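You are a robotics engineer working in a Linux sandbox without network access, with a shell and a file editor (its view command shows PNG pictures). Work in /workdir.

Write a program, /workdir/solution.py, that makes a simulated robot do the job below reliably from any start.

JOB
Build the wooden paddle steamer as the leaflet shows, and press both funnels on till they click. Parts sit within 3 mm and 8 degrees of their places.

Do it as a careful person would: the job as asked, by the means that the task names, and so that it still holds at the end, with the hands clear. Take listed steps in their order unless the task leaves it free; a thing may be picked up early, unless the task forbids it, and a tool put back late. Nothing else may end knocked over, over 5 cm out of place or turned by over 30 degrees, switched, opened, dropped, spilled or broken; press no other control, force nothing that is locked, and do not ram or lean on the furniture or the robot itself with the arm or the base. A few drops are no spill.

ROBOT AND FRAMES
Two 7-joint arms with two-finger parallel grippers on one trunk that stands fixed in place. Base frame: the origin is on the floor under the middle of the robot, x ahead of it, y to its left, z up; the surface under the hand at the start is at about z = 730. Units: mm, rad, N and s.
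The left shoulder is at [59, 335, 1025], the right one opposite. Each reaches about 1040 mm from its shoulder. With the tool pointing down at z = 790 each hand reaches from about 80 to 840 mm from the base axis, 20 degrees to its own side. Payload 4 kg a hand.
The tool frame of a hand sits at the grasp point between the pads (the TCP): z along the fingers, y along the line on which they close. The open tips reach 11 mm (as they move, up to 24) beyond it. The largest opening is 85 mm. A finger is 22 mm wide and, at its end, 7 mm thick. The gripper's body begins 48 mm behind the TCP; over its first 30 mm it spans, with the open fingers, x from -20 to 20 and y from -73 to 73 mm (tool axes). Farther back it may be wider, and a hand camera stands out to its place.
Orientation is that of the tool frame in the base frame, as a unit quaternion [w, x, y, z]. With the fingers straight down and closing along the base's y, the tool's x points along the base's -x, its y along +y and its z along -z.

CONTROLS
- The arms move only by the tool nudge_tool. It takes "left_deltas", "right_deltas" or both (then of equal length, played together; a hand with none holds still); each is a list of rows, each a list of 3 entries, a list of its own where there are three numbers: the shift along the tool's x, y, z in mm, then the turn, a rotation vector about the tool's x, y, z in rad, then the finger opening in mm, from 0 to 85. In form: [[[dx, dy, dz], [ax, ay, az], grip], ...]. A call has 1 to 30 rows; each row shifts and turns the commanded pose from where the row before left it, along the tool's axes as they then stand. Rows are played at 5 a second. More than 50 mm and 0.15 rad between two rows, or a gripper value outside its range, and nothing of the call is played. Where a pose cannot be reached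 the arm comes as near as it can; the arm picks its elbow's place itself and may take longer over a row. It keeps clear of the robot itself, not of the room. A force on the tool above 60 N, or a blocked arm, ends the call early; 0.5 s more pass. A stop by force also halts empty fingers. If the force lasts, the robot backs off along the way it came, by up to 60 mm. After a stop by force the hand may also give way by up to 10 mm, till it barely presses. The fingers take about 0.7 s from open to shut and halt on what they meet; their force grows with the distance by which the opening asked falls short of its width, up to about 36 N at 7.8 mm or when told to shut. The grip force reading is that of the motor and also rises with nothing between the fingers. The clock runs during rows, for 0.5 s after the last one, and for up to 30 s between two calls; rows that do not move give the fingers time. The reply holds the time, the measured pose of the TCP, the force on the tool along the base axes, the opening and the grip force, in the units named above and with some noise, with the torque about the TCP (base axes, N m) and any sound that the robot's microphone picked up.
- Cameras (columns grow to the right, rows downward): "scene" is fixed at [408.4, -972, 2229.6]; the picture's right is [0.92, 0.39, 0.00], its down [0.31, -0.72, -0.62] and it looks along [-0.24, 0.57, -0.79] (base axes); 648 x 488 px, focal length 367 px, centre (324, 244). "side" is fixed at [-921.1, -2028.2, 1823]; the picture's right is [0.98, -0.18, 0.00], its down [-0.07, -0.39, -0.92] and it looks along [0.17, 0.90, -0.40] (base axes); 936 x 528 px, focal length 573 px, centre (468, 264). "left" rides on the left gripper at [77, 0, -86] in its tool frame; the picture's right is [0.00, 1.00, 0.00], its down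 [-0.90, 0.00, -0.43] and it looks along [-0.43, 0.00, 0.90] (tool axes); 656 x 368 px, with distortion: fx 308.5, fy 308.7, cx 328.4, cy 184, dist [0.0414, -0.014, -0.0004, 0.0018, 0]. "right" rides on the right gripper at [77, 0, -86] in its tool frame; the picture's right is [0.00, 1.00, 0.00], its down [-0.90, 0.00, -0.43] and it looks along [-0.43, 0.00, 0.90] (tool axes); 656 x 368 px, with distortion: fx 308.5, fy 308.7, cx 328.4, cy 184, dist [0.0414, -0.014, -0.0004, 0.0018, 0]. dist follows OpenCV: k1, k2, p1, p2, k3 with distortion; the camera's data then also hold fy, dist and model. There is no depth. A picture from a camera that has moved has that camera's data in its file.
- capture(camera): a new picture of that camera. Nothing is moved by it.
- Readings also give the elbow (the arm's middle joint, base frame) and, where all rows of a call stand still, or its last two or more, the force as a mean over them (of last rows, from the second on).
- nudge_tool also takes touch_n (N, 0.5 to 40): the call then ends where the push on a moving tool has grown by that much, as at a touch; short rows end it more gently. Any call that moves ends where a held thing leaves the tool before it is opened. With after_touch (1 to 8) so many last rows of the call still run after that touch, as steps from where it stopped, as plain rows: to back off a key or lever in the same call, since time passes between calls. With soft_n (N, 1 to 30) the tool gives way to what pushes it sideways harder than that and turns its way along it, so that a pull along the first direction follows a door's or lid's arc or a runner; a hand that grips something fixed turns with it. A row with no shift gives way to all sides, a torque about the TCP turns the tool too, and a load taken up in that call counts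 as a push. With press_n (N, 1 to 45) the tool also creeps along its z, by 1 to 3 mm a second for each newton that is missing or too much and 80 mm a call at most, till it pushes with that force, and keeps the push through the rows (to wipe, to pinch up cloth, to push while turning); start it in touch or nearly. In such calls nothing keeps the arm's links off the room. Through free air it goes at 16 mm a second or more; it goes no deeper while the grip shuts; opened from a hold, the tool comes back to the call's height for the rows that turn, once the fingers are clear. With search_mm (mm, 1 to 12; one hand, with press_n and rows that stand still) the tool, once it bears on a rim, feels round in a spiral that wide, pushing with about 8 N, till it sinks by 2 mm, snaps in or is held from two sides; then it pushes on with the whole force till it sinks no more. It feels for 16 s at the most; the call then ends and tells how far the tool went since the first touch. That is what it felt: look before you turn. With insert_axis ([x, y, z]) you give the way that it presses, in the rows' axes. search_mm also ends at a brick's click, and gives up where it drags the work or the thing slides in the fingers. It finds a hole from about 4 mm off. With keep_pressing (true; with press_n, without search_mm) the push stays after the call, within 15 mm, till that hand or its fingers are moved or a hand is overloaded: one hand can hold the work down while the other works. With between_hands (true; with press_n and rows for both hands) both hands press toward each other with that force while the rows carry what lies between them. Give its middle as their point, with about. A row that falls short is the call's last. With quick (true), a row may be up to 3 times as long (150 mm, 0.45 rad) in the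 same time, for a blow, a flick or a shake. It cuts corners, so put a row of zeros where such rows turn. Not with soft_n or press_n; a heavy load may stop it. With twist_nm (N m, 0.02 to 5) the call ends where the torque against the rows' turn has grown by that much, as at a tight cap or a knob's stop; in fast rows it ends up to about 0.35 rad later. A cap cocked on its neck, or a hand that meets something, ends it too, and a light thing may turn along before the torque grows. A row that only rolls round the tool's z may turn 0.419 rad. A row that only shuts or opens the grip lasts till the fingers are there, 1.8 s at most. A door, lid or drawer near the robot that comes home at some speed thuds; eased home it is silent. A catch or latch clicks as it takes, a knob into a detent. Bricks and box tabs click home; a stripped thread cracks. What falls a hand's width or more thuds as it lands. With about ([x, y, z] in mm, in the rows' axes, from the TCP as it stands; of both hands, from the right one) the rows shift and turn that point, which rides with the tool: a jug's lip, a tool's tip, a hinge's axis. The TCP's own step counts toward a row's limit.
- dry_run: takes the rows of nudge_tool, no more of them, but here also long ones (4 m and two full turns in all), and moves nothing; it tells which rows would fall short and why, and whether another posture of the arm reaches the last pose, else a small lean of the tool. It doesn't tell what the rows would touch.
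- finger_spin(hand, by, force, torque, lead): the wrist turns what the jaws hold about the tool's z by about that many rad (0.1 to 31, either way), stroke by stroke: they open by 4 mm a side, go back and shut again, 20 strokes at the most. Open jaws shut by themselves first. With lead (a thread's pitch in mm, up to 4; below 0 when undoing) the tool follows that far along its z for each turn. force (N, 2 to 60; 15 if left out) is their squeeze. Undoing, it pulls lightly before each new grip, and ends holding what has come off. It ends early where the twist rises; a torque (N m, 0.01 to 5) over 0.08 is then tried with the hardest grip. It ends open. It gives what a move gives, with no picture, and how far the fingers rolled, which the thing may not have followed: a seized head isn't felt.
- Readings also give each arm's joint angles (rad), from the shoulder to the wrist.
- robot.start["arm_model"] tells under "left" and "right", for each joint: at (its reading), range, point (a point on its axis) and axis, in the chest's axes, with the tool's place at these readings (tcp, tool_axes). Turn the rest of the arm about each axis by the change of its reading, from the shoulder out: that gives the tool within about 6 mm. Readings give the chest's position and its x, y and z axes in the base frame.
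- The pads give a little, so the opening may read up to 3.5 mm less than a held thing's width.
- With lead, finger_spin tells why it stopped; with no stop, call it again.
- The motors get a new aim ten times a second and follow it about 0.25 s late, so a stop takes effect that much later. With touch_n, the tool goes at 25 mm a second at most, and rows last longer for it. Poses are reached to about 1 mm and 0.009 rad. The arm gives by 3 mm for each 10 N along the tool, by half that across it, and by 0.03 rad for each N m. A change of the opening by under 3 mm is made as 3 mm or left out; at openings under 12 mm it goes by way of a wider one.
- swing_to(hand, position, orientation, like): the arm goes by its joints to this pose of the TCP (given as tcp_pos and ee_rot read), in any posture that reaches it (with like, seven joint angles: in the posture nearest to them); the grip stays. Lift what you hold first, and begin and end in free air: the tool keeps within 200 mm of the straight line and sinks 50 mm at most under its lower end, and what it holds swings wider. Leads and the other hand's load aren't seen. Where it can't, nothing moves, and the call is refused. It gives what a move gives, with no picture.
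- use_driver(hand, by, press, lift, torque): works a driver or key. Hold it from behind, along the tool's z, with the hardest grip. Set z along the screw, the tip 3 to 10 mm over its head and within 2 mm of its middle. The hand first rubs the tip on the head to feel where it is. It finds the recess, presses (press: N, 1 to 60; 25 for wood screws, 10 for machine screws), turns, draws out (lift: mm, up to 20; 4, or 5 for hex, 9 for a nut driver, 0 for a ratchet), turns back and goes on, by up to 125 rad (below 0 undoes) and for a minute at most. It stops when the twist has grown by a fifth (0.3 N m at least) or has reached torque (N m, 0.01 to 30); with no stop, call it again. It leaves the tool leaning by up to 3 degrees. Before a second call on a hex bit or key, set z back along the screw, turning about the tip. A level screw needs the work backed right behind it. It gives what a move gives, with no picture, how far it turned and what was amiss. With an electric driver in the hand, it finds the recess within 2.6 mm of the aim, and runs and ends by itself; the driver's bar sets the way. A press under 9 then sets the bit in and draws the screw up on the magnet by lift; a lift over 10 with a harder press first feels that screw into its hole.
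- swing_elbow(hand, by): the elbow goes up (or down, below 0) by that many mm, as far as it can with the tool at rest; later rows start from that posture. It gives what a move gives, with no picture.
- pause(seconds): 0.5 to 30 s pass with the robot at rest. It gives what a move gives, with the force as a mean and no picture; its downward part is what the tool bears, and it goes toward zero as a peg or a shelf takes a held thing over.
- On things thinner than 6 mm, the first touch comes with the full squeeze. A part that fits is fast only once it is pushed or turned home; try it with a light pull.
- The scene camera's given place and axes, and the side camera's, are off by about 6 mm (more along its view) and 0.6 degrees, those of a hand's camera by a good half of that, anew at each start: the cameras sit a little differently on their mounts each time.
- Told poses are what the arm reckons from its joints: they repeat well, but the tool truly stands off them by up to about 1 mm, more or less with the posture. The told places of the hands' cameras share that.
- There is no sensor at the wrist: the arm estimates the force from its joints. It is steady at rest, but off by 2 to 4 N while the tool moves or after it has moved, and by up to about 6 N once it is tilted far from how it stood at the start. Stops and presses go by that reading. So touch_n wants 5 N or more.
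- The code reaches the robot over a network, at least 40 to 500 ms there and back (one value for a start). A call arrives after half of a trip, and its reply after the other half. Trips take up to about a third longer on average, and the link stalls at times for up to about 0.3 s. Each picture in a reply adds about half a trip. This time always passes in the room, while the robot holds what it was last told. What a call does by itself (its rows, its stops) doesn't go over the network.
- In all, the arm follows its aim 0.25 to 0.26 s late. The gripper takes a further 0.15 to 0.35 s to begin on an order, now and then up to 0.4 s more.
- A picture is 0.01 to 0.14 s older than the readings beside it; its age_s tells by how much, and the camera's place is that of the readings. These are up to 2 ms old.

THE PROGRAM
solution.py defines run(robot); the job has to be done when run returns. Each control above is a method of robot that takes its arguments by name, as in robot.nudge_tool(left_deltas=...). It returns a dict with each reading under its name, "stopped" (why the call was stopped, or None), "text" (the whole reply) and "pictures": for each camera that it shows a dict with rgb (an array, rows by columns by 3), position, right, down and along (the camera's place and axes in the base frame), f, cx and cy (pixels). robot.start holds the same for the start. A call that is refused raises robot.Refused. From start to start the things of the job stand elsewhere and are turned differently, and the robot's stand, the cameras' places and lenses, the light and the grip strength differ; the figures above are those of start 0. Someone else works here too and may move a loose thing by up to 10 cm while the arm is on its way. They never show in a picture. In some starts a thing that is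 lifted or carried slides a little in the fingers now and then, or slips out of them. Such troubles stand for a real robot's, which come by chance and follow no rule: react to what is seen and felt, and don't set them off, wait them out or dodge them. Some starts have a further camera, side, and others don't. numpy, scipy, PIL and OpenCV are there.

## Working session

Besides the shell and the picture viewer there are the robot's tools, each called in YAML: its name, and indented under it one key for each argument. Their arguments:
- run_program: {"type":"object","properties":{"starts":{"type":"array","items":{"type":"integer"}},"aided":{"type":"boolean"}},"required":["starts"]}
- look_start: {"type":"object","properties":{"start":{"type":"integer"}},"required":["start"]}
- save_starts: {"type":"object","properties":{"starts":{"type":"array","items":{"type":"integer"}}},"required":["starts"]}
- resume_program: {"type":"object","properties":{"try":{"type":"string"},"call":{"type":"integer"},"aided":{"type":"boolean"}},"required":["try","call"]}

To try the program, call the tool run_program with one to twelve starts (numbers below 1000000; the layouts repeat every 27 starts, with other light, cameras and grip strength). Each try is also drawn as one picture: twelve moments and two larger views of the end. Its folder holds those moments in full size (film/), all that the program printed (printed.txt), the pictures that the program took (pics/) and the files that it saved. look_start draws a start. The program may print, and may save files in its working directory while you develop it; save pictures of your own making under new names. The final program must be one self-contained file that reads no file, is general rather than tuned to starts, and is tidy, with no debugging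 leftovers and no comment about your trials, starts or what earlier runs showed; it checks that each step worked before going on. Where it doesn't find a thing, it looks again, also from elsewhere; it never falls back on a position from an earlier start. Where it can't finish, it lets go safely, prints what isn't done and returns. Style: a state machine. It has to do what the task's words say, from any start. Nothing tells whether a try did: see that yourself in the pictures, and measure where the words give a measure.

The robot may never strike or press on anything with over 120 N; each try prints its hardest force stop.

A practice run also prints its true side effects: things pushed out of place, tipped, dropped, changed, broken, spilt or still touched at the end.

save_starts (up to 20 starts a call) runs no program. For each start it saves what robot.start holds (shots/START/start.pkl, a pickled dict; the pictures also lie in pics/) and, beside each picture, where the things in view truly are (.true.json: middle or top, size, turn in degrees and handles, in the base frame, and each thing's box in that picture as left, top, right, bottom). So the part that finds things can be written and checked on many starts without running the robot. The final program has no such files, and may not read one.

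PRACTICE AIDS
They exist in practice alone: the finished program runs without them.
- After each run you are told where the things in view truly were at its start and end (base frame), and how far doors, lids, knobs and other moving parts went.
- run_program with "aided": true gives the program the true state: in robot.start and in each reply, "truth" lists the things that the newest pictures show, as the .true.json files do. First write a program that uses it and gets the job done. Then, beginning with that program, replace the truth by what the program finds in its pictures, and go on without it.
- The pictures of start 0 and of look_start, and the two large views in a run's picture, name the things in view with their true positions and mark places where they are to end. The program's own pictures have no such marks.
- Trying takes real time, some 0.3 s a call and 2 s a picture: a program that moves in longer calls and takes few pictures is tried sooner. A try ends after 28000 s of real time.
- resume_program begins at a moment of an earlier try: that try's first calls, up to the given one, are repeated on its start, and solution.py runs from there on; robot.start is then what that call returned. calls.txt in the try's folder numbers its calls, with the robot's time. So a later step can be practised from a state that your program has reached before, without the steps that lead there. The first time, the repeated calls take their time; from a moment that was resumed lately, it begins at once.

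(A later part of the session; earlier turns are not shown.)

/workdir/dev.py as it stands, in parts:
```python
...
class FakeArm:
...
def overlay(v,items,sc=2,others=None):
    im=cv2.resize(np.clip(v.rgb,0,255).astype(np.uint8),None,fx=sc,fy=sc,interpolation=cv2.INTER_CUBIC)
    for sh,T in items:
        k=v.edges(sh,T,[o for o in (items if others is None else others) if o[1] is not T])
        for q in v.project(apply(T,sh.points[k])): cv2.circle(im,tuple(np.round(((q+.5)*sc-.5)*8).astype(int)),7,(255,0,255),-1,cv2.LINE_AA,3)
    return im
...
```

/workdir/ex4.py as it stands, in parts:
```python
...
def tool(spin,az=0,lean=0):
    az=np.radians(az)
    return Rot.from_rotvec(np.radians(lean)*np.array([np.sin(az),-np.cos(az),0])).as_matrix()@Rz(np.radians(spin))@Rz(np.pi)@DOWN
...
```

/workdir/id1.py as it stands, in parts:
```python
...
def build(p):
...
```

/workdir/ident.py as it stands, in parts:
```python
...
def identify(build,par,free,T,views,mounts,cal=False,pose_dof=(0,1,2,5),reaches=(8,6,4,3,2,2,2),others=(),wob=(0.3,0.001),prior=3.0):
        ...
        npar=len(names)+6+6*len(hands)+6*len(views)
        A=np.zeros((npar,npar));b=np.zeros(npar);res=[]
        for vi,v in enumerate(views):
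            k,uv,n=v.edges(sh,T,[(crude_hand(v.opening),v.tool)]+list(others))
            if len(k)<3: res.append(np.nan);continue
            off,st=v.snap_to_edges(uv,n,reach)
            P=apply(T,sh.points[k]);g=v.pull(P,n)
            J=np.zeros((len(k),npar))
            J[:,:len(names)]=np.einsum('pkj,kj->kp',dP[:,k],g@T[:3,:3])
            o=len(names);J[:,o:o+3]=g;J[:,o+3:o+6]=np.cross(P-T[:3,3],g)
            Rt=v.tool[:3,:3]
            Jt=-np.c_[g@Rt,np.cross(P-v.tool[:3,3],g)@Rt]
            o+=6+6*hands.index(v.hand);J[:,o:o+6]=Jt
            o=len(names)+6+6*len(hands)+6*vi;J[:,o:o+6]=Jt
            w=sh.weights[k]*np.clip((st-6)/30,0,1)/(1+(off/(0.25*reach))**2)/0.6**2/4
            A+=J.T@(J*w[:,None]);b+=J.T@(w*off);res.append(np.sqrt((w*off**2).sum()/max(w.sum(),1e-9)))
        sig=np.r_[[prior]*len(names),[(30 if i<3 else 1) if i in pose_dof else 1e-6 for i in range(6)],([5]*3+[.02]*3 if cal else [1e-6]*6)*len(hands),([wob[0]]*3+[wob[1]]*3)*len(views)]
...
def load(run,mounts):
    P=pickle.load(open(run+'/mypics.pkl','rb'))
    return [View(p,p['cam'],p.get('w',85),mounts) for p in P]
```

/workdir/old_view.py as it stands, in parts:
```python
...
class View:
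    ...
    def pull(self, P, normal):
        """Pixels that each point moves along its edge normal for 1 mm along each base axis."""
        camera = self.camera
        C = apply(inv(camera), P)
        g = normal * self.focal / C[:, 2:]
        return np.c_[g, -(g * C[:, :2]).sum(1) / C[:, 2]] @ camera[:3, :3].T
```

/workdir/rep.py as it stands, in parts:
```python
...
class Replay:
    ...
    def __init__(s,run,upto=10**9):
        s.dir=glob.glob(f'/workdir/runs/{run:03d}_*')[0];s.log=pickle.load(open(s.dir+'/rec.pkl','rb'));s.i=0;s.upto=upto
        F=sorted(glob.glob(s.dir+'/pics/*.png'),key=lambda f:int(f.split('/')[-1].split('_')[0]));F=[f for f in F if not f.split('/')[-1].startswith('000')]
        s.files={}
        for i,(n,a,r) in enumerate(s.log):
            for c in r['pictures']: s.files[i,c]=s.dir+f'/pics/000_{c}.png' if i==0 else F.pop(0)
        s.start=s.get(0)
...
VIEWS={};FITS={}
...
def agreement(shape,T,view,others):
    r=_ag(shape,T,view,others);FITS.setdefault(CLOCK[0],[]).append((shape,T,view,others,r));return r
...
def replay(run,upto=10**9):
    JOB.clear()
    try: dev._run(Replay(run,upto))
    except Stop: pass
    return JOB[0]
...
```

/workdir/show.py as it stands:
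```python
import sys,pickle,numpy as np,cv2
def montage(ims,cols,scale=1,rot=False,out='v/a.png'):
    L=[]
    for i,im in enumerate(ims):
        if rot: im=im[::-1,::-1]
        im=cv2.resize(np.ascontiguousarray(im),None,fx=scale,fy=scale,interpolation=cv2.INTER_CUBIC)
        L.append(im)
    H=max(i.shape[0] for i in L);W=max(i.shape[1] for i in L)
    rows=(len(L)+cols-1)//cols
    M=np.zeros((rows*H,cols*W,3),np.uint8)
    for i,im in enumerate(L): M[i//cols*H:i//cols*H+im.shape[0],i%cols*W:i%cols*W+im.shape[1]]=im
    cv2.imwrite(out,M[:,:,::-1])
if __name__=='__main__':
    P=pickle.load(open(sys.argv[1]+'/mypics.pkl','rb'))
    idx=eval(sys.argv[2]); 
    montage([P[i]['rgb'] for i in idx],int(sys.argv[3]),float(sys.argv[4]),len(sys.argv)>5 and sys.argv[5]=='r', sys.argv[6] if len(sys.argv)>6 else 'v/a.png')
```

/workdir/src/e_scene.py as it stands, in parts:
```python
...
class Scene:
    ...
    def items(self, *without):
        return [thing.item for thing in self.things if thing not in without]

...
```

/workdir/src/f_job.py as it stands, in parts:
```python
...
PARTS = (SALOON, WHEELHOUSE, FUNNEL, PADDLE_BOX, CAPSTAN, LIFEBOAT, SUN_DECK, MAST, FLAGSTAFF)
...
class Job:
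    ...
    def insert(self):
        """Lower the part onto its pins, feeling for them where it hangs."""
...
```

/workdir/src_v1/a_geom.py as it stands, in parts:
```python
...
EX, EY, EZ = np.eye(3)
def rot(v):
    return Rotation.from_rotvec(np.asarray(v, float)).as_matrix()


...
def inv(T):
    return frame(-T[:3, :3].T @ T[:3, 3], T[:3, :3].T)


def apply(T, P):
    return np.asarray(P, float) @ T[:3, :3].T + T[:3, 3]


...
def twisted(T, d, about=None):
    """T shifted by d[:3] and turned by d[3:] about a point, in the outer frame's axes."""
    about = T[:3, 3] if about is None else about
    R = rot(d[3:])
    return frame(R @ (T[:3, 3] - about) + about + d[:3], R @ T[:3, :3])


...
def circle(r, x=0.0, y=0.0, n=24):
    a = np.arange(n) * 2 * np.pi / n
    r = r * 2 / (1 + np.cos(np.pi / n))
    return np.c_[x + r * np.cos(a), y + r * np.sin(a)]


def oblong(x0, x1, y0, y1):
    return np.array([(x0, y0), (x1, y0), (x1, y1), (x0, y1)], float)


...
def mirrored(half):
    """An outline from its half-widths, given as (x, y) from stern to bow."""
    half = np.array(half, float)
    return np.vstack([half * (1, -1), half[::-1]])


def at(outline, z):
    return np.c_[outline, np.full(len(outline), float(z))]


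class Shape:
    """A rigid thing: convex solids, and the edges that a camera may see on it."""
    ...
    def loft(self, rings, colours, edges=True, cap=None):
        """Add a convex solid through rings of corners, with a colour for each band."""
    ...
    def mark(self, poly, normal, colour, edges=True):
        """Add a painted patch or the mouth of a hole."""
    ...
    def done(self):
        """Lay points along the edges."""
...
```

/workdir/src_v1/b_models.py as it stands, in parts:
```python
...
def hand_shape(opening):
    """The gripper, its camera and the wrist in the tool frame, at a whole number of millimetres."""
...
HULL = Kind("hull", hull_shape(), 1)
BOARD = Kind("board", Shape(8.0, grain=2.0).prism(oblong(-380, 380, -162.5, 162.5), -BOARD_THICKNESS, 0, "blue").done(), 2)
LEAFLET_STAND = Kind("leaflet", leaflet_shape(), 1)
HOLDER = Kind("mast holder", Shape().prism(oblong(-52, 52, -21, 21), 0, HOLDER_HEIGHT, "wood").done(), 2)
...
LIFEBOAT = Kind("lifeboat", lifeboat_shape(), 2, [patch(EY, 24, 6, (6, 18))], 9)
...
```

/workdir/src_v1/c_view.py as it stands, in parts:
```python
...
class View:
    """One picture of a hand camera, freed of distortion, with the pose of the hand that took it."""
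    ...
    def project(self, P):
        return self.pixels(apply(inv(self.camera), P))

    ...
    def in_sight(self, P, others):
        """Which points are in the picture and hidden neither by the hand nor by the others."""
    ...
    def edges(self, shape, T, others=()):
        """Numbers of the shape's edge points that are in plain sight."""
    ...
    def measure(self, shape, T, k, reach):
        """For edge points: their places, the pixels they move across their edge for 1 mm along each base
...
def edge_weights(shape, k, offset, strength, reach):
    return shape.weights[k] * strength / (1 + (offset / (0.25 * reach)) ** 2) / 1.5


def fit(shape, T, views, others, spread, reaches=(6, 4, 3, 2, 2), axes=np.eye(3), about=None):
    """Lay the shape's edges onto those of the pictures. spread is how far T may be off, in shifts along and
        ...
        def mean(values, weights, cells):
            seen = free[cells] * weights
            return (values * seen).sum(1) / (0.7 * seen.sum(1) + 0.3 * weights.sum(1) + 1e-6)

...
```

```bash
cd /workdir && cat > cache.py <<'EOF'
"""cache.py RUN: keep every (shape name, pose, view, others, score) of a replay"""
from rep import *
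run=int(sys.argv[1]);job=replay(run)
ALL={k.name:k for k in list(PARTS)+[HULL,BOARD,HOLDER,LEAFLET_STAND]};nm={id(k.shape):n for n,k in ALL.items()}
R=Replay(run);out=dict(views={},fits={})
for c,v in VIEWS.items():
    i=c;p=R.log[i][2]['pictures'][v.arm.name]
    w=[w for w in range(86) if hand_shape(w) is v.hand][0]
    out['views'][c]=dict(p=p,file=R.files[i,v.arm.name],arm=v.arm.name,mount=v.arm.mount,told=v.arm.told_mount,width=w,tint=v.arm.board_tint)
vid={id(v):c for c,v in VIEWS.items()}
for c,L in FITS.items():
    for sh,T,v,o,r in L: out['fits'].setdefault(c,[]).append((nm[id(sh)],T,vid[id(v)],[(nm[id(a)],b) for a,b in o],r))
pickle.dump(out,open(f'cache{run}.pkl','wb'))
EOF
cat >> dev.py <<'EOF'
ALL={k.name:k for k in list(PARTS)+[HULL,BOARD,HOLDER,LEAFLET_STAND]}
class Cache:
    def __init__(s,run): s.d=pickle.load(open(f'/workdir/cache{run}.pkl','rb'));s.v={}
    def view(s,c):
        if c not in s.v:
            d=s.d['views'][c];a=FakeArm(d['arm']);a.mount=d['mount'];a.told_mount=d['told'];a.width=d['width'];a.board_tint=d['tint']
            s.v[c]=View(dict(d['p'],rgb=cv2.imread(d['file'])[:,:,::-1].copy()),a)
        return s.v[c]
    def get(s,c,name):
        n,T,vc,o,r=[f for f in s.d['fits'][c] if f[0]==name][-1]
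        return s.view(vc),T,[(ALL[a].shape,b) for a,b in o]
def zoom(v,sh,T,o=(),sc=3,pad=12,label='',dots=True):
    uv=v.project(apply(T,sh.corners));a=np.clip(uv.min(0)-pad,0,v.size).astype(int)*sc;b=np.clip(uv.max(0)+pad,0,v.size).astype(int)*sc
    keep=v.rgb;v.rgb=255*(np.clip(v.rgb,0,255)/255)**.7
    im=overlay(v,[(sh,T)] if dots else [],sc,o)[a[1]:b[1],a[0]:b[0]].copy();v.rgb=keep
    if im.size==0: im=np.zeros((30,30,3),np.uint8)
    cv2.putText(im,label,(3,16),0,.55,(255,255,0),2);return im
def identify(build,par,free,obs,reaches=(6,5,4,3,3,2,2,2)):
    """obs: list of [view,T,others,spread(6),axes]"""
    par=dict(par);par0=dict(par);ch=[np.zeros(6) for o in obs]
    for reach in reaches:
        sh=build(par);a,b=(np.array([l[i] for l in sh.lines]) for i in(0,1))
        cnt=np.maximum(1,np.round(np.linalg.norm(b-a,axis=1)/sh.spacing)).astype(int);kk=np.repeat(np.arange(len(a)),cnt);t=np.concatenate([(np.arange(c)+.5)/c for c in cnt])[:,None]
        dP=[]
        for n in free:
            s2=build({**par,n:par[n]+1e-3});a2,b2=(np.array([l[i] for l in s2.lines]) for i in(0,1));dP.append((a2[kk]*(1-t)+b2[kk]*t-sh.points)/1e-3)
        dP=np.array(dP);N=len(free)+6*len(obs);A=np.zeros((N,N));B=np.zeros(N);res=[]
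        A[range(len(free)),range(len(free))]=1/9;B[:len(free)]=[(par0[n]-par[n])/9 for n in free]
        for i,(v,T,o,sp,ax) in enumerate(obs):
            k=v.edges(sh,T,o);P,pull,off,st=v.measure(sh,T,k,reach);J=np.zeros((len(k),N));q=slice(len(free)+6*i,len(free)+6*i+6)
            J[:,:len(free)]=np.einsum('pkj,kj->kp',dP[:,k],pull@T[:3,:3]);J[:,q]=np.c_[pull,np.cross(P-apply(T,sh.middle),pull)]
            w=edge_weights(sh,k,off,st,reach);A+=J.T@(J*w[:,None]);B+=J.T@(w*off);res.append(np.sqrt((w*off**2).sum()/w.sum()))
            both=np.kron(np.eye(2),ax);pr=both@np.diag(np.array(sp,float)**-2)@both.T;A[q,q]+=pr;B[q]-=pr@ch[i]
        d=np.linalg.solve(A,B);sd=np.sqrt(np.diag(np.linalg.inv(A)))
        for j,n in enumerate(free): par[n]+=d[j]
        for i,o in enumerate(obs):
            e=d[len(free)+6*i:][:6];ch[i]+=e;o[1]=twisted(o[1],e,apply(o[1],sh.middle))
    print('res',np.array(res));print(', '.join(f'{n}={par[n]:.3f}({sd[j]:.2f})' for j,n in enumerate(free)));print(np.array(ch)*[1,1,1,57,57,57])
    return par
EOF
python cache.py 12 > /dev/null; cat > id6.py <<'EOF'
from dev import *
C=Cache(12)
def box(p):
    arc=np.linspace(0,np.pi,13)
    s=Shape(2.0).loft([np.c_[p['R']*np.cos(arc),np.full(13,y),p['H']*np.sin(arc)] for y in(-11,11)],'black')
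    for side,i in product((-1,1),range(-4,5)):
        ray=oblong(-p['w'],p['w'],p['r0'],p['r1'])
        s.mark(np.insert(ray,1,(11+p['out'])*side,axis=1)@rot(EY*p['da']/100*i).T+p['zc']*EZ,side*EY,'white')
    for side in(-1,1):
        sun=circle(p['rs'],0,p['zs'],16);sun[:,1]=np.maximum(sun[:,1],0.01*abs(sun[:,0]))
        s.mark(np.insert(sun,1,(11+p['out2'])*side,axis=1),side*EY,'yellow')
    return s.done()
p=dict(R=38,H=38,w=1.25,r0=9.5,r1=28.5,da=32,zc=4.1,out=0.1,out2=.1,rs=7,zs=4.1)
obs=[]
for c in(162,165,183,186): v,T,o=C.get(c,'paddle box');obs.append([v,T,o,(2,2,1,.004,.004,.04),np.eye(3)])
for c in(179,205): v,T,o=C.get(c,'paddle box');obs.append([v,T,o,(2,2,3,.004,.004,.04),np.eye(3)])
for c in(173,198): v,T,o=C.get(c,'paddle box');obs.append([v,T,o,(2,.7,2,.006,.1,.006),v.tool[:3,:3]])
p=identify(box,p,['H','w','r0','r1','da','zc','out','out2','rs','zs'],obs)
montage([zoom(o[0],box(p),o[1],o[2]) for o in obs],4)
EOF
python id6.py
```

```text
res [0.4  0.52 0.37 0.39 0.35 0.38 0.43 0.39]
H=37.703(0.16), w=1.147(0.02), r0=9.406(0.14), r1=28.411(0.17), da=31.624(0.20), zc=4.306(0.23), out=0.415(0.08), out2=0.266(0.14), rs=6.430(0.10), zs=5.534(0.32)
[[ 0.78 -0.26  1.53  0.06  0.1  -0.05]
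 [ 1.44 -0.46  1.51  0.05  0.2  -0.01]
 [-0.   -0.02  1.3   0.01  0.09 -0.21]
 [ 0.29 -0.01  1.45  0.02  0.15 -0.03]
 [ 0.86  0.02  1.94  0.01  0.04  0.  ]
 [-0.07 -0.01  0.94 -0.    0.02  0.01]
 [ 1.14 -0.14  1.25 -0.09 -0.23 -0.01]
 [ 0.05 -0.02  0.76 -0.27 -2.08 -0.08]]
```

View /workdir/v/a.png

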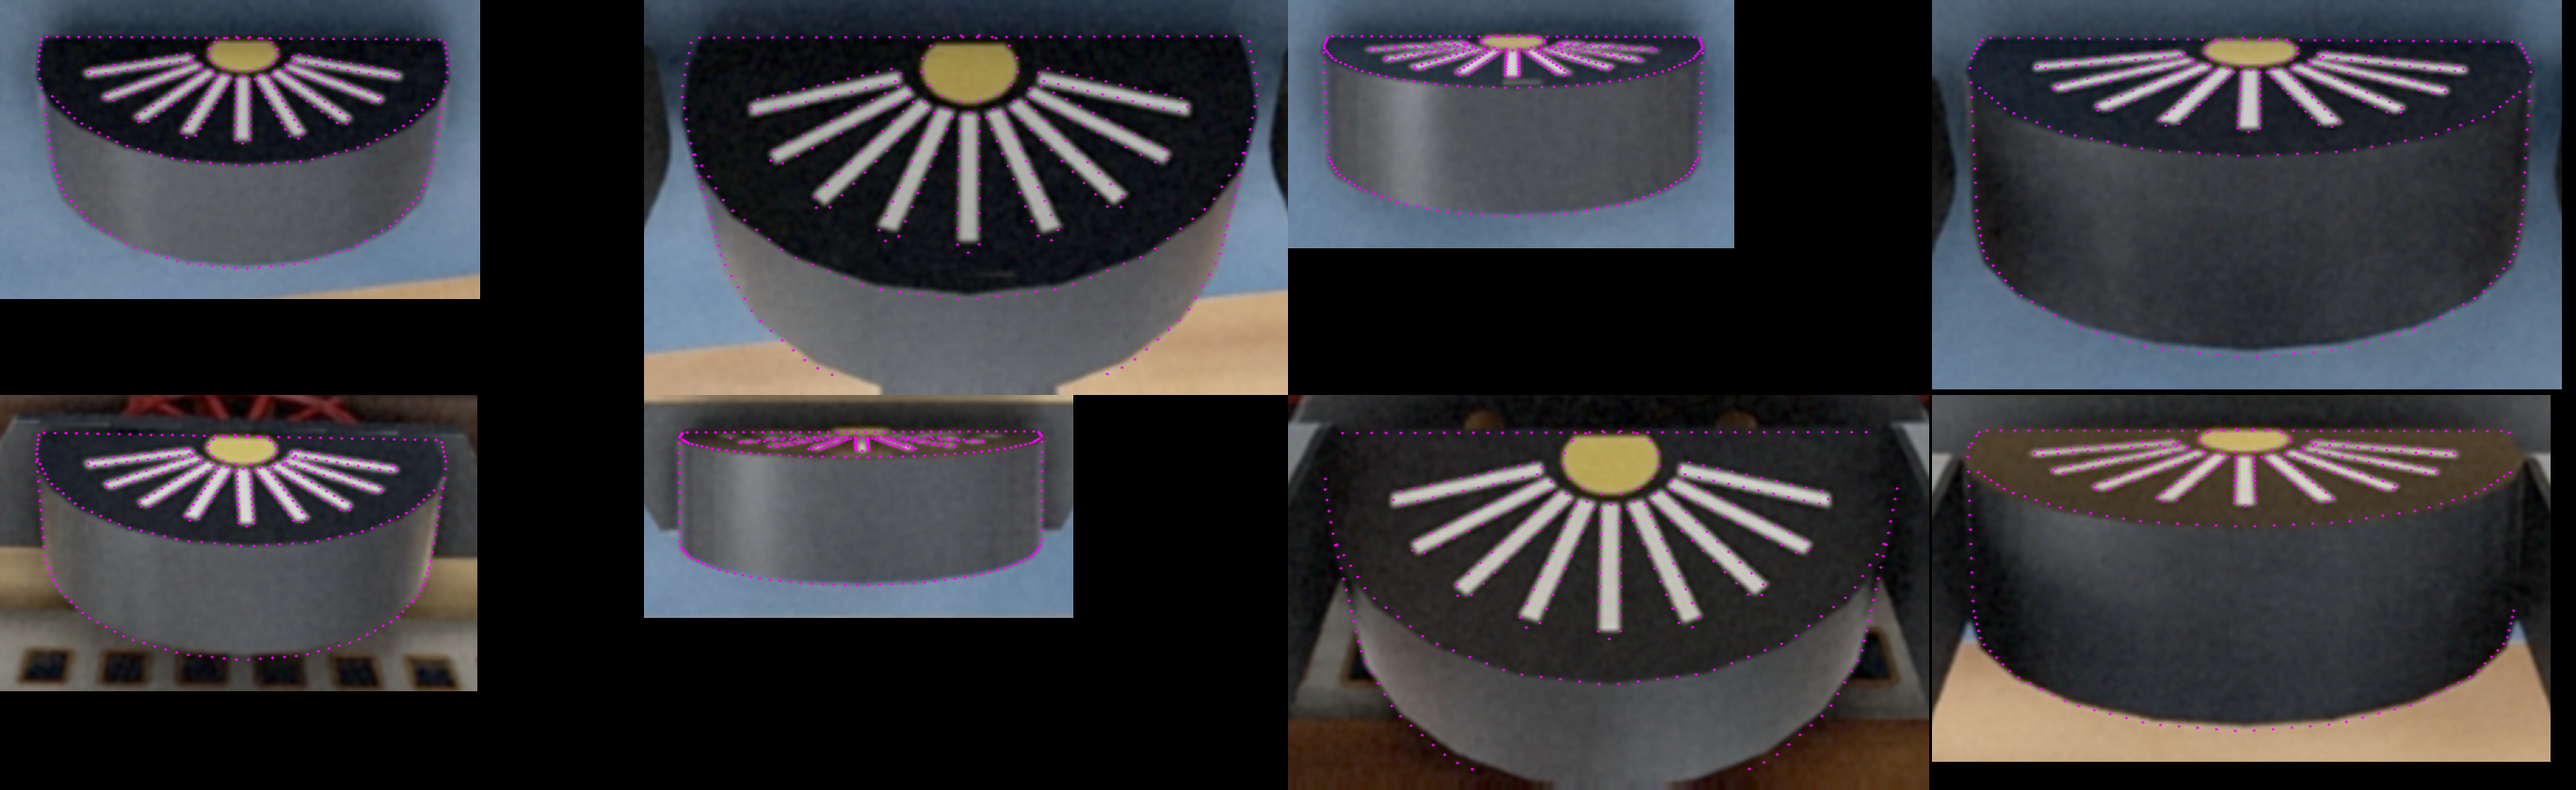

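```bash
cd /workdir && python - <<'EOF'
import json
for t in json.load(open('shots/0/pics/000_scene.true.json'))['things']: print(t['name'],t.get('size'),t['centre'])
EOF
cat > id6.py <<'EOF'
from dev import *
C=Cache(12)
def box(p):
    arc=np.linspace(0,np.pi,13)
    s=Shape(2.0).loft([np.c_[p['R']*np.cos(arc),np.full(13,y),p['H']*np.sin(arc)] for y in(-p['t'],p['t'])],'black')
    for side,i in product((-1,1),range(-4,5)):
        ray=oblong(-p['w'],p['w'],p['r0'],p['r1'])
        s.mark(np.insert(ray,1,(p['t']+p['out'])*side,axis=1)@rot(EY*p['da']/100*i).T+p['zc']*EZ,side*EY,'white')
    for side in(-1,1):
        sun=circle(p['rs'],0,p['zs'],16);sun[:,1]=np.maximum(sun[:,1],p['z0']+0.01*abs(sun[:,0]))
        s.mark(np.insert(sun,1,(p['t']+p['out2'])*side,axis=1),side*EY,'yellow')
    return s.done()
p=dict(R=38,H=38,w=1.15,r0=10,r1=27.5,da=31.4,zc=4.1,out=0.4,out2=.4,rs=6.5,zs=5,t=11,z0=.5)
obs=[]
for c in(162,165,183,186): v,T,o=C.get(c,'paddle box');obs.append([v,T,o,(2,2,1,.004,.004,.04),np.eye(3)])
for c in(179,205): v,T,o=C.get(c,'paddle box');obs.append([v,T,o,(2,2,3,.004,.004,.04),np.eye(3)])
for c in(173,198): v,T,o=C.get(c,'paddle box');obs.append([v,T,o,(2,.7,2,.006,.1,.006),v.tool[:3,:3]])
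p=identify(box,p,['R','t','z0','H','w','r0','r1','da','zc','out','out2','rs','zs'],obs,(10,10,8,8,6,6,5,4,3,3,2,2))
montage([zoom(o[0],box(p),o[1],o[2]) for o in obs][1::2],2)
print([agreement(box(p),o[1],o[0],o[2]) for o in obs])
EOF
python id6.py
```

```text
steamer hull [410.0, 140.0, 114.0] [626.0, -96.0, 796.0]
saloon block [170.0, 50.0, 30.0] [758.0, -233.0, 754.0]
sun deck [182.0, 56.0, 10.0] [790.0, 0.0, 744.0]
wheelhouse [40.0, 40.0, 32.0] [743.0, -379.0, 755.0]
paddle box [76.0, 22.0, 38.0] [624.0, 187.0, 758.0]
paddle box [76.0, 22.0, 38.0] [542.0, -372.0, 758.0]
lifeboat [62.0, 24.0, 18.0] [683.0, 174.0, 748.0]
capstan [18.0, 18.0, 21.0] [604.0, -365.0, 749.0]
mast [16.0, 16.0, 119.0] [759.0, 212.0, 806.0]
flagstaff [31.0, 14.0, 76.0] [743.0, 158.0, 785.0]
steamer funnel [26.0, 26.0, 62.0] [820.0, 145.0, 770.0]
steamer funnel [26.0, 26.0, 62.0] [669.0, -369.0, 770.0]
mast holder [104.0, 42.0, 22.0] [755.0, 184.0, 750.0]
steamer project board [760.0, 325.0, 9.0] [680.0, -103.0, 734.0]
res [0.4  0.46 0.36 0.36 0.34 0.33 0.44 0.35]
R=38.886(0.14), t=10.862(0.06), z0=2.115(0.34), H=38.291(0.20), w=1.160(0.02), r0=9.506(0.14), r1=28.699(0.19), da=31.614(0.20), zc=4.835(0.22), out=0.662(0.08), out2=0.756(0.16), rs=6.480(0.11), zs=6.452(0.33)
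[[ 0.24 -0.09  0.27  0.06  0.17 -0.02]
 [ 0.24 -0.05 -0.04  0.05  0.25 -0.08]
 [-0.19 -0.01  0.25  0.02  0.16 -0.25]
 [-0.15  0.01 -0.12  0.06  0.22 -0.07]
 [-0.28  0.06 -0.51  0.02  0.01  0.02]
 [-0.33  0.05 -0.99 -0.   -0.03 -0.22]
 [ 0.13  0.01 -0.47 -0.19 -1.14 -0.01]
 [-0.2   0.02 -0.48 -0.21 -1.89 -0.11]]
[(np.float64(0.5560861082974451), np.float64(1.0)), (np.float64(0.3543553018854011), np.float64(0.9754005937709925)), (np.float64(0.6474913600642168), np.float64(1.0)), (np.float64(0.6567047031026394), np.float64(1.0)), (np.float64(0.6327461536846339), np.float64(1.0)), (np.float64(0.6631474318475783), np.float64(1.0)), (np.float64(0.5109192814690527), np.float64(0.9821362402032948)), (np.float64(0.43216335405539913), np.float64(1.0))]
```

View /workdir/v/a.png

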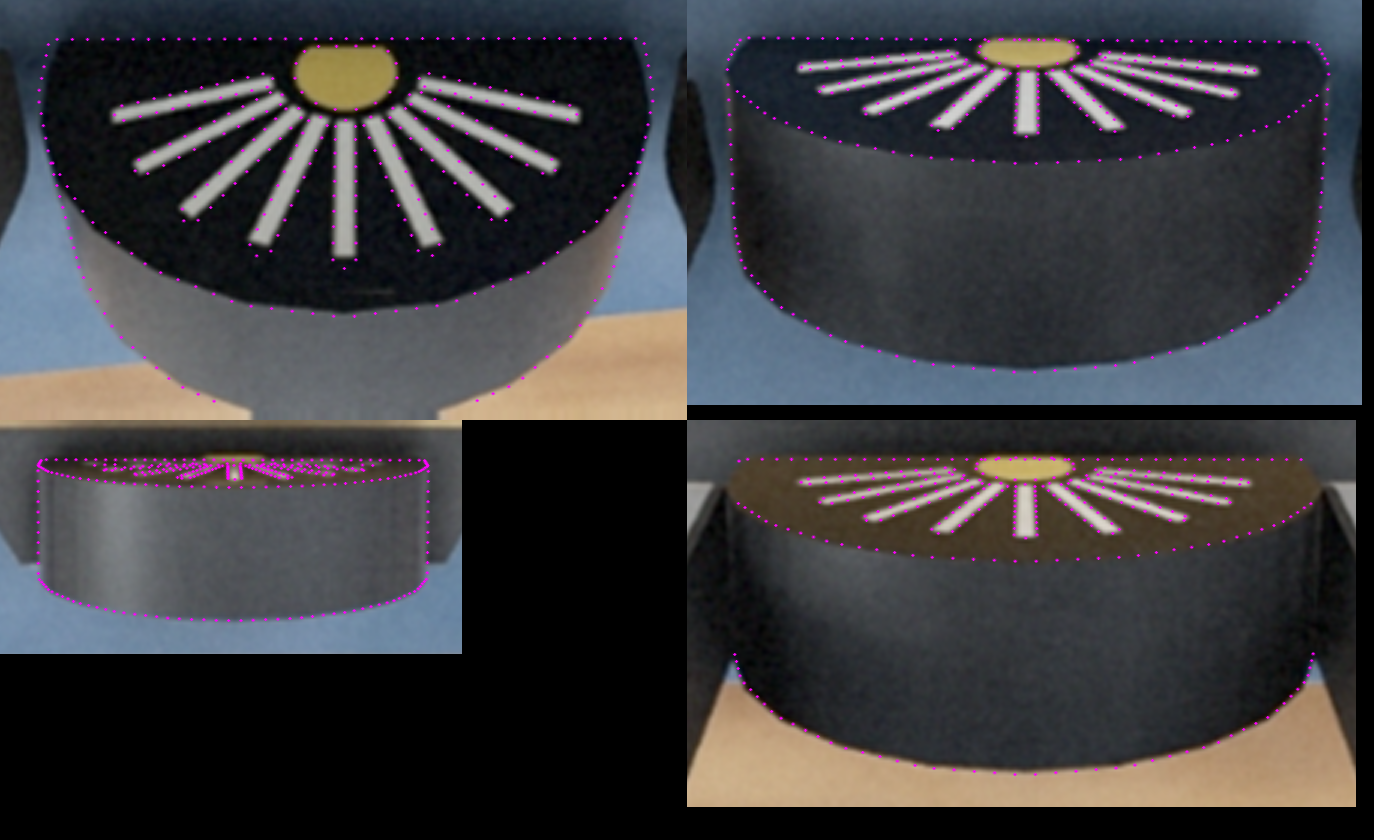

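```bash
cd /workdir && cat > id6.py <<'EOF'
from dev import *
C=Cache(12)
def box(p):
    arc=np.linspace(0,np.pi,13)
    out=np.vstack([(p['R'],0),np.c_[p['R']*np.cos(arc),p['z1']+(p['H']-p['z1'])*np.sin(arc)],(-p['R'],0)])
    s=Shape(2.0).loft([np.insert(out,1,y,axis=1) for y in(-p['t'],p['t'])],'black')
    for side,i in product((-1,1),range(-4,5)):
        ray=oblong(-p['w'],p['w'],p['r0'],p['r1'])
        s.mark((np.insert(ray,1,(p['t']+p['out'])*side,axis=1)@rot(EY*p['da']/100*i).T)*(1,1,p['sz']/100)+p['zc']*EZ,side*EY,'white')
    for side in(-1,1):
        sun=circle(p['rs'],0,p['zs'],16);sun[:,1]=np.maximum(sun[:,1],p['z0']+0.01*abs(sun[:,0]))
        s.mark(np.insert(sun,1,(p['t']+p['out2'])*side,axis=1),side*EY,'yellow')
    return s.done()
p=dict(R=38,H=38,w=1.15,r0=9.5,r1=28,da=31.4,zc=6,out=0.4,out2=.4,rs=6.5,zs=6,t=11,z0=1.5,z1=4,sz=93)
obs=[]
for c in(162,165,183,186): v,T,o=C.get(c,'paddle box');obs.append([v,T,o,(2,2,1,.004,.004,.04),np.eye(3)])
for c in(179,205): v,T,o=C.get(c,'paddle box');obs.append([v,T,o,(2,2,3,.004,.004,.04),np.eye(3)])
for c in(173,198): v,T,o=C.get(c,'paddle box');obs.append([v,T,o,(2,.7,2,.006,.1,.006),v.tool[:3,:3]])
p=identify(box,p,['R','t','z0','z1','sz','H','w','r0','r1','da','zc','out','out2','rs','zs'],obs,(10,10,8,8,6,6,5,4,3,3,2,2))
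montage([zoom(o[0],box(p),o[1],o[2]) for o in obs][1::2],2)
print(np.array([agreement(box(p),o[1],o[0],o[2]) for o in obs]).T)
EOF
python id6.py
```

```text
res [0.2  0.17 0.29 0.21 0.27 0.38 0.19 0.23]
R=37.565(0.15), t=10.851(0.05), z0=2.047(0.31), z1=5.744(0.32), sz=91.014(0.61), H=37.896(0.18), w=1.200(0.02), r0=9.401(0.13), r1=29.248(0.16), da=31.442(0.16), zc=5.416(0.19), out=0.476(0.07), out2=0.595(0.15), rs=6.496(0.11), zs=6.253(0.31)
[[ 0.42 -0.16  0.53  0.05  0.01 -0.02]
 [-0.18  0.09 -0.44  0.05 -0.02 -0.17]
 [-0.07  0.01  0.41  0.03  0.05 -0.31]
 [-0.14  0.   -0.22  0.09 -0.1  -0.07]
 [-0.29  0.11 -0.6   0.12 -0.23 -0.07]
 [-0.05  0.03 -0.11 -0.01 -0.14 -0.17]
 [-0.35  0.07 -1.08 -0.28 -2.55 -0.09]
 [-0.18  0.01 -0.85 -0.31 -2.93 -0.14]]
[[0.61 0.47 0.7  0.71 0.66 0.64 0.6  0.46]
 [1.   0.99 1.   1.   1.   1.   0.98 1.  ]]
```

View /workdir/v/a.png

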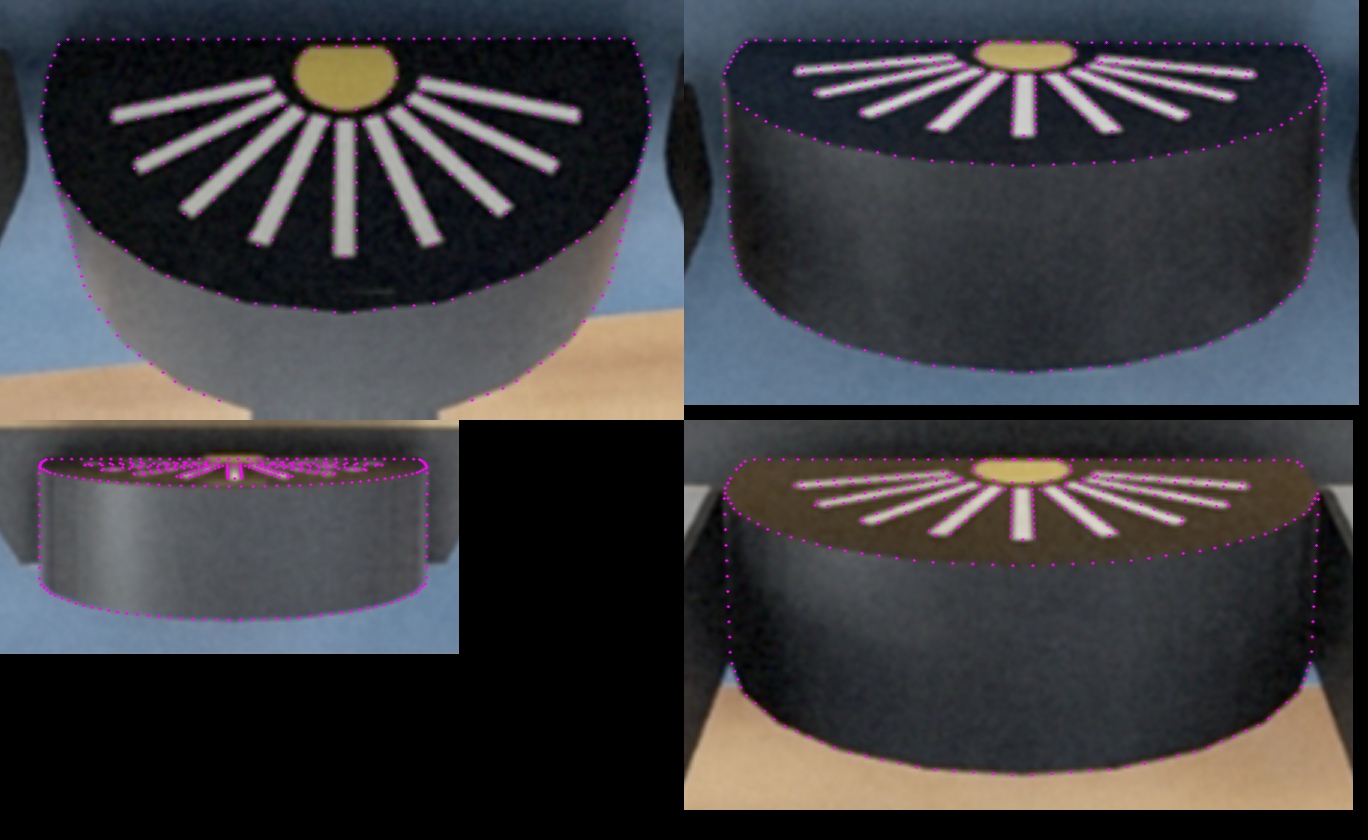

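```bash
cd /workdir && cat > o5.py <<'EOF'
from dev import *
C=Cache(12)
L=[(232,'lifeboat'),(235,'lifeboat'),(248,'lifeboat'),(255,'lifeboat'),(210,'capstan'),(213,'capstan'),(225,'capstan'),(260,'mast'),(263,'mast'),(280,'flagstaff')]
ims=[]
for c,n in L:
    v,T,o=C.get(c,n);ims.append(zoom(v,ALL[n].shape,T,o,5,8,str(c),False))
montage(ims,5)
EOF
python o5.py
```

```text
(no output)
```

View /workdir/v/a.png

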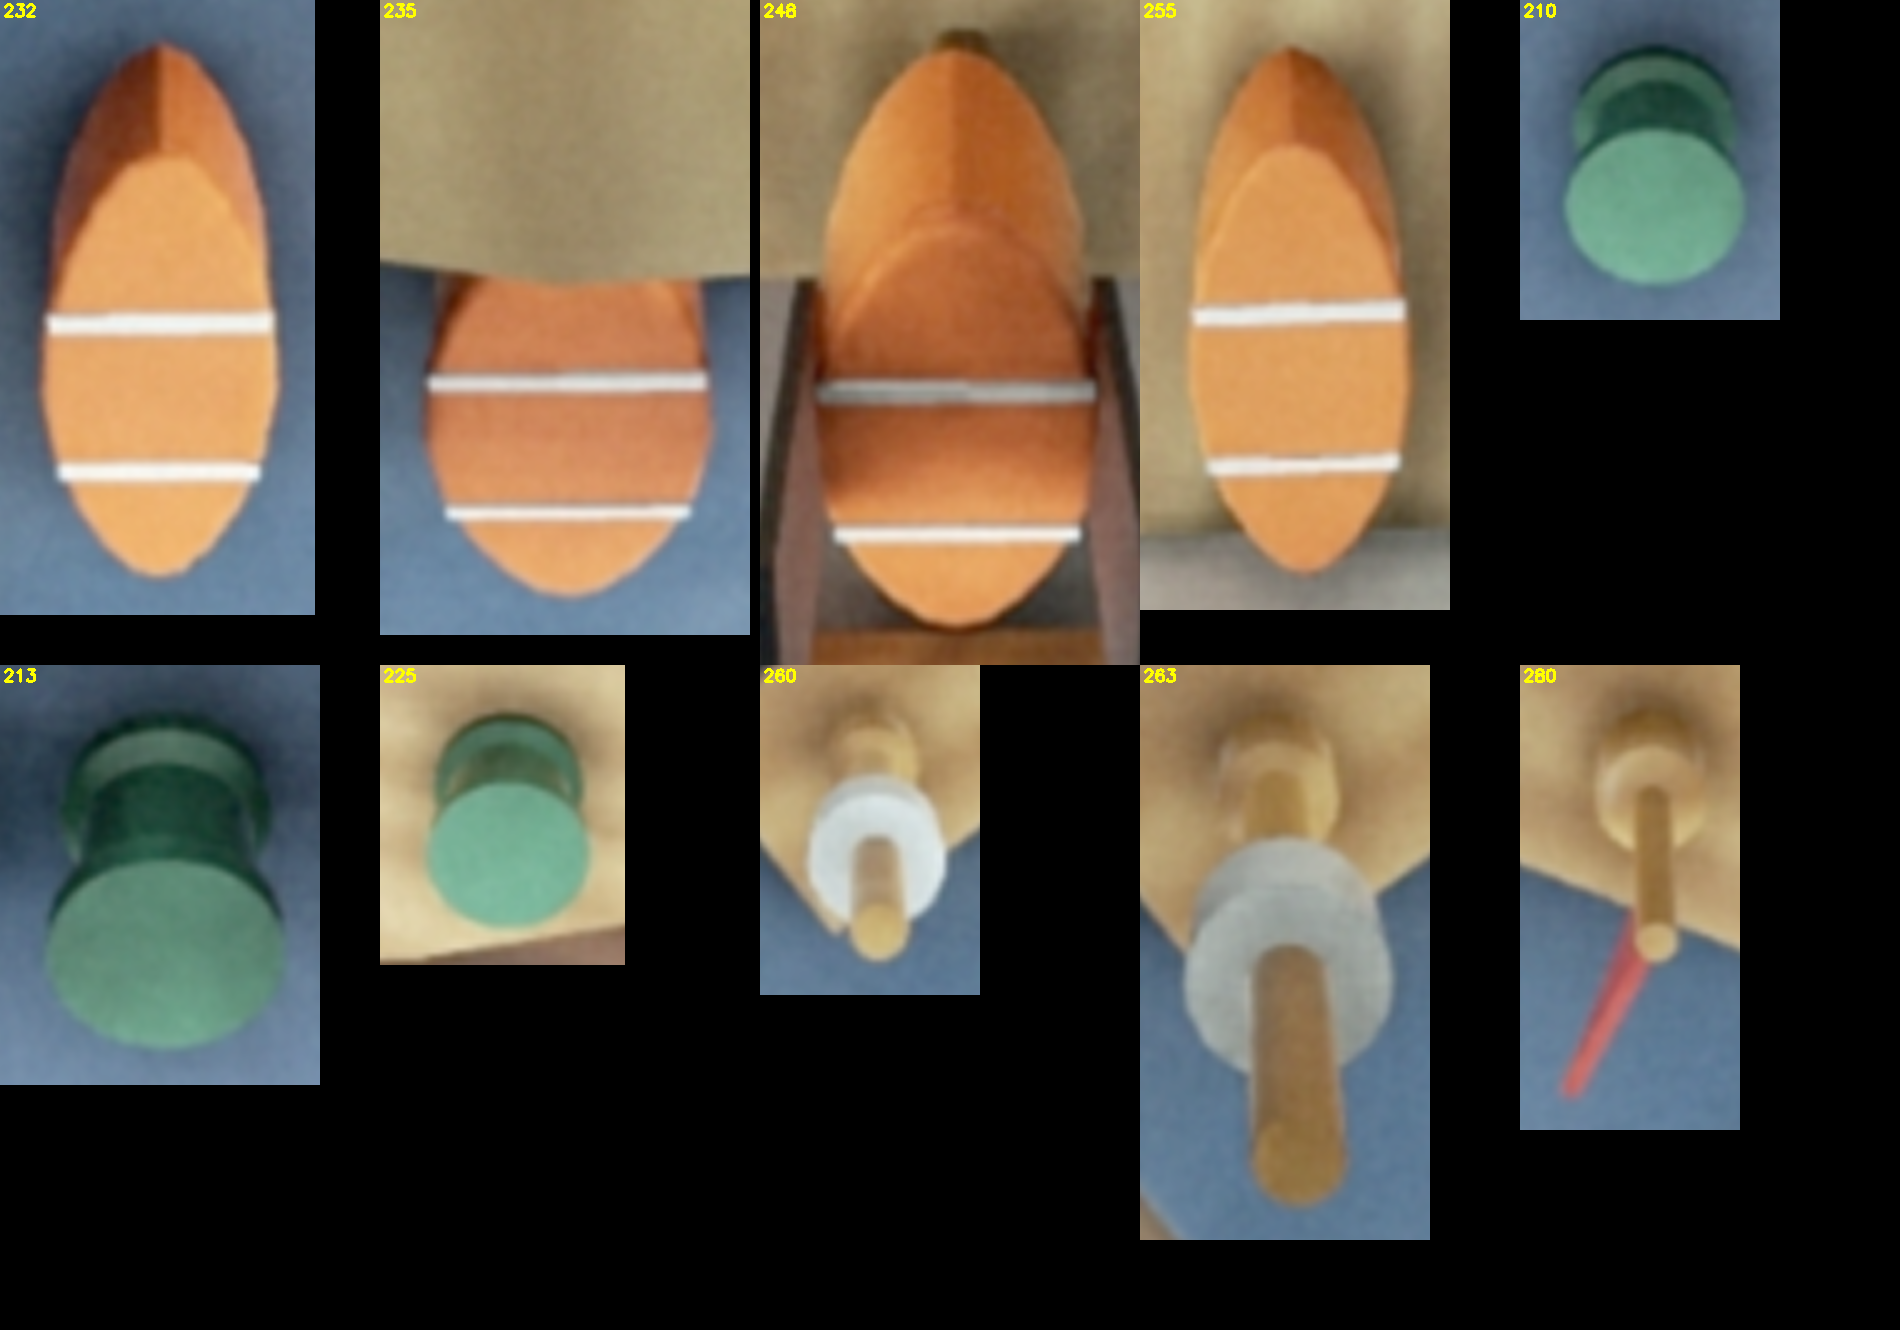

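```bash
cd /workdir && cat > id7.py <<'EOF'
from dev import *
C=Cache(12)
ST=(2,2,.7,.004,.004,.04);HE=(2,.7,2,.006,.05,.006)
def gather(name,standing,held,more=(),ref=None):
    obs=[]
    for c in standing: v,T,o=C.get(c,name);obs.append([v,T,o,ST,np.eye(3)])
    for c in held: v,T,o=C.get(c,name);obs.append([v,T,o,HE,v.tool[:3,:3]])
    for c in more:
        _,T,o=C.get(ref,name);v=C.view(c)
        if v.in_sight(apply(T,ALL[name].shape.corners),[]).mean()>.6: obs.append([v,T,o,ST,np.eye(3)]);print('use',c)
    return obs
def boat(p):
    half=[(0,p['w0']),(9.2,p['w1']),(16.9,p['w2']),(23,p['w3']),(27.6,p['w4']),(p['L'],.3)]
    o=mirrored([(-x,y) for x,y in half[:0:-1]]+half)
    s=Shape(2.0).loft([at(o*(p['bx']/100,p['by']/100),0),at(o,p['zm']),at(o*(p['tx']/100,p['ty']/100),p['H'])],'orange')
    for x in(-p['sx'],p['sx']): s.mark(at(oblong(x-p['sw'],x+p['sw'],-p['sl'],p['sl']),p['sz']),EZ,'white')
    return s.done()
obs=gather('lifeboat',(232,235,255),(246,248),(95,97,99,101,118,125,10,13,16,21,24,27,30),232)
p=dict(w0=12,w1=11.3,w2=9.6,w3=7.3,w4=4.6,L=31,bx=96,by=89,zm=15,tx=96,ty=92,H=18,sx=11,sw=1.2,sl=11,sz=18.3)
p=identify(boat,p,[k for k in p if k not in('H',)],obs,(6,6,5,5,4,3,3,2,2))
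print(np.array([agreement(boat(p),o[1],o[0],o[2]) for o in obs]).T)
print(np.array([agreement(LIFEBOAT.shape,fit(LIFEBOAT.shape,o[1],[o[0]],o[2],o[3],axes=o[4])[0],o[0],o[2]) for o in obs]).T)
montage([zoom(o[0],boat(p),o[1],o[2],5,6) for o in obs][:10],5)
EOF
python id7.py
```

```text
use 95
use 97
use 99
use 101
use 21
use 24
res [0.23 0.31 0.26 0.28 0.29 0.18 0.19 0.2  0.18 0.26 0.17]
w0=11.913(0.16), w1=11.196(0.11), w2=9.336(0.14), w3=6.901(0.17), w4=4.233(0.31), L=30.434(0.51), bx=96.425(1.36), by=94.475(1.18), zm=15.507(2.12), tx=101.682(1.36), ty=98.369(1.00), sx=11.053(0.07), sw=1.357(0.06), sl=10.718(0.14), sz=18.730(0.10)
[[-0.13 -0.57  0.21 -0.03  0.01 -0.  ]
 [ 0.02  0.15 -0.48  0.06 -0.04  0.17]
 [ 0.01  0.14 -0.18 -0.02 -0.01 -0.08]
 [-0.18 -1.79 -1.3  -1.17  0.1   0.04]
 [-0.24 -2.04 -1.45 -1.3   0.13  0.03]
 [-0.71  0.61  0.14  0.01  0.02 -0.09]
 [-0.65 -0.03  0.07 -0.    0.02 -0.07]
 [-0.64  0.75  0.23  0.02  0.02  0.07]
 [ 0.17  0.29  0.13 -0.    0.02 -0.03]
 [ 0.28  0.37  0.04  0.   -0.    0.14]
 [ 0.07  0.21  0.09 -0.    0.    0.04]]
[[0.7  0.66 0.71 0.57 0.58 0.57 0.58 0.56 0.56 0.59 0.71]
 [1.   0.73 1.   0.97 0.97 1.   1.   1.   1.   1.   1.  ]]
[[0.65 0.7  0.69 0.5  0.52 0.64 0.63 0.62 0.62 0.65 0.76]
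 [1.   0.72 1.   0.98 0.98 1.   1.   1.   1.   1.   1.  ]]
```

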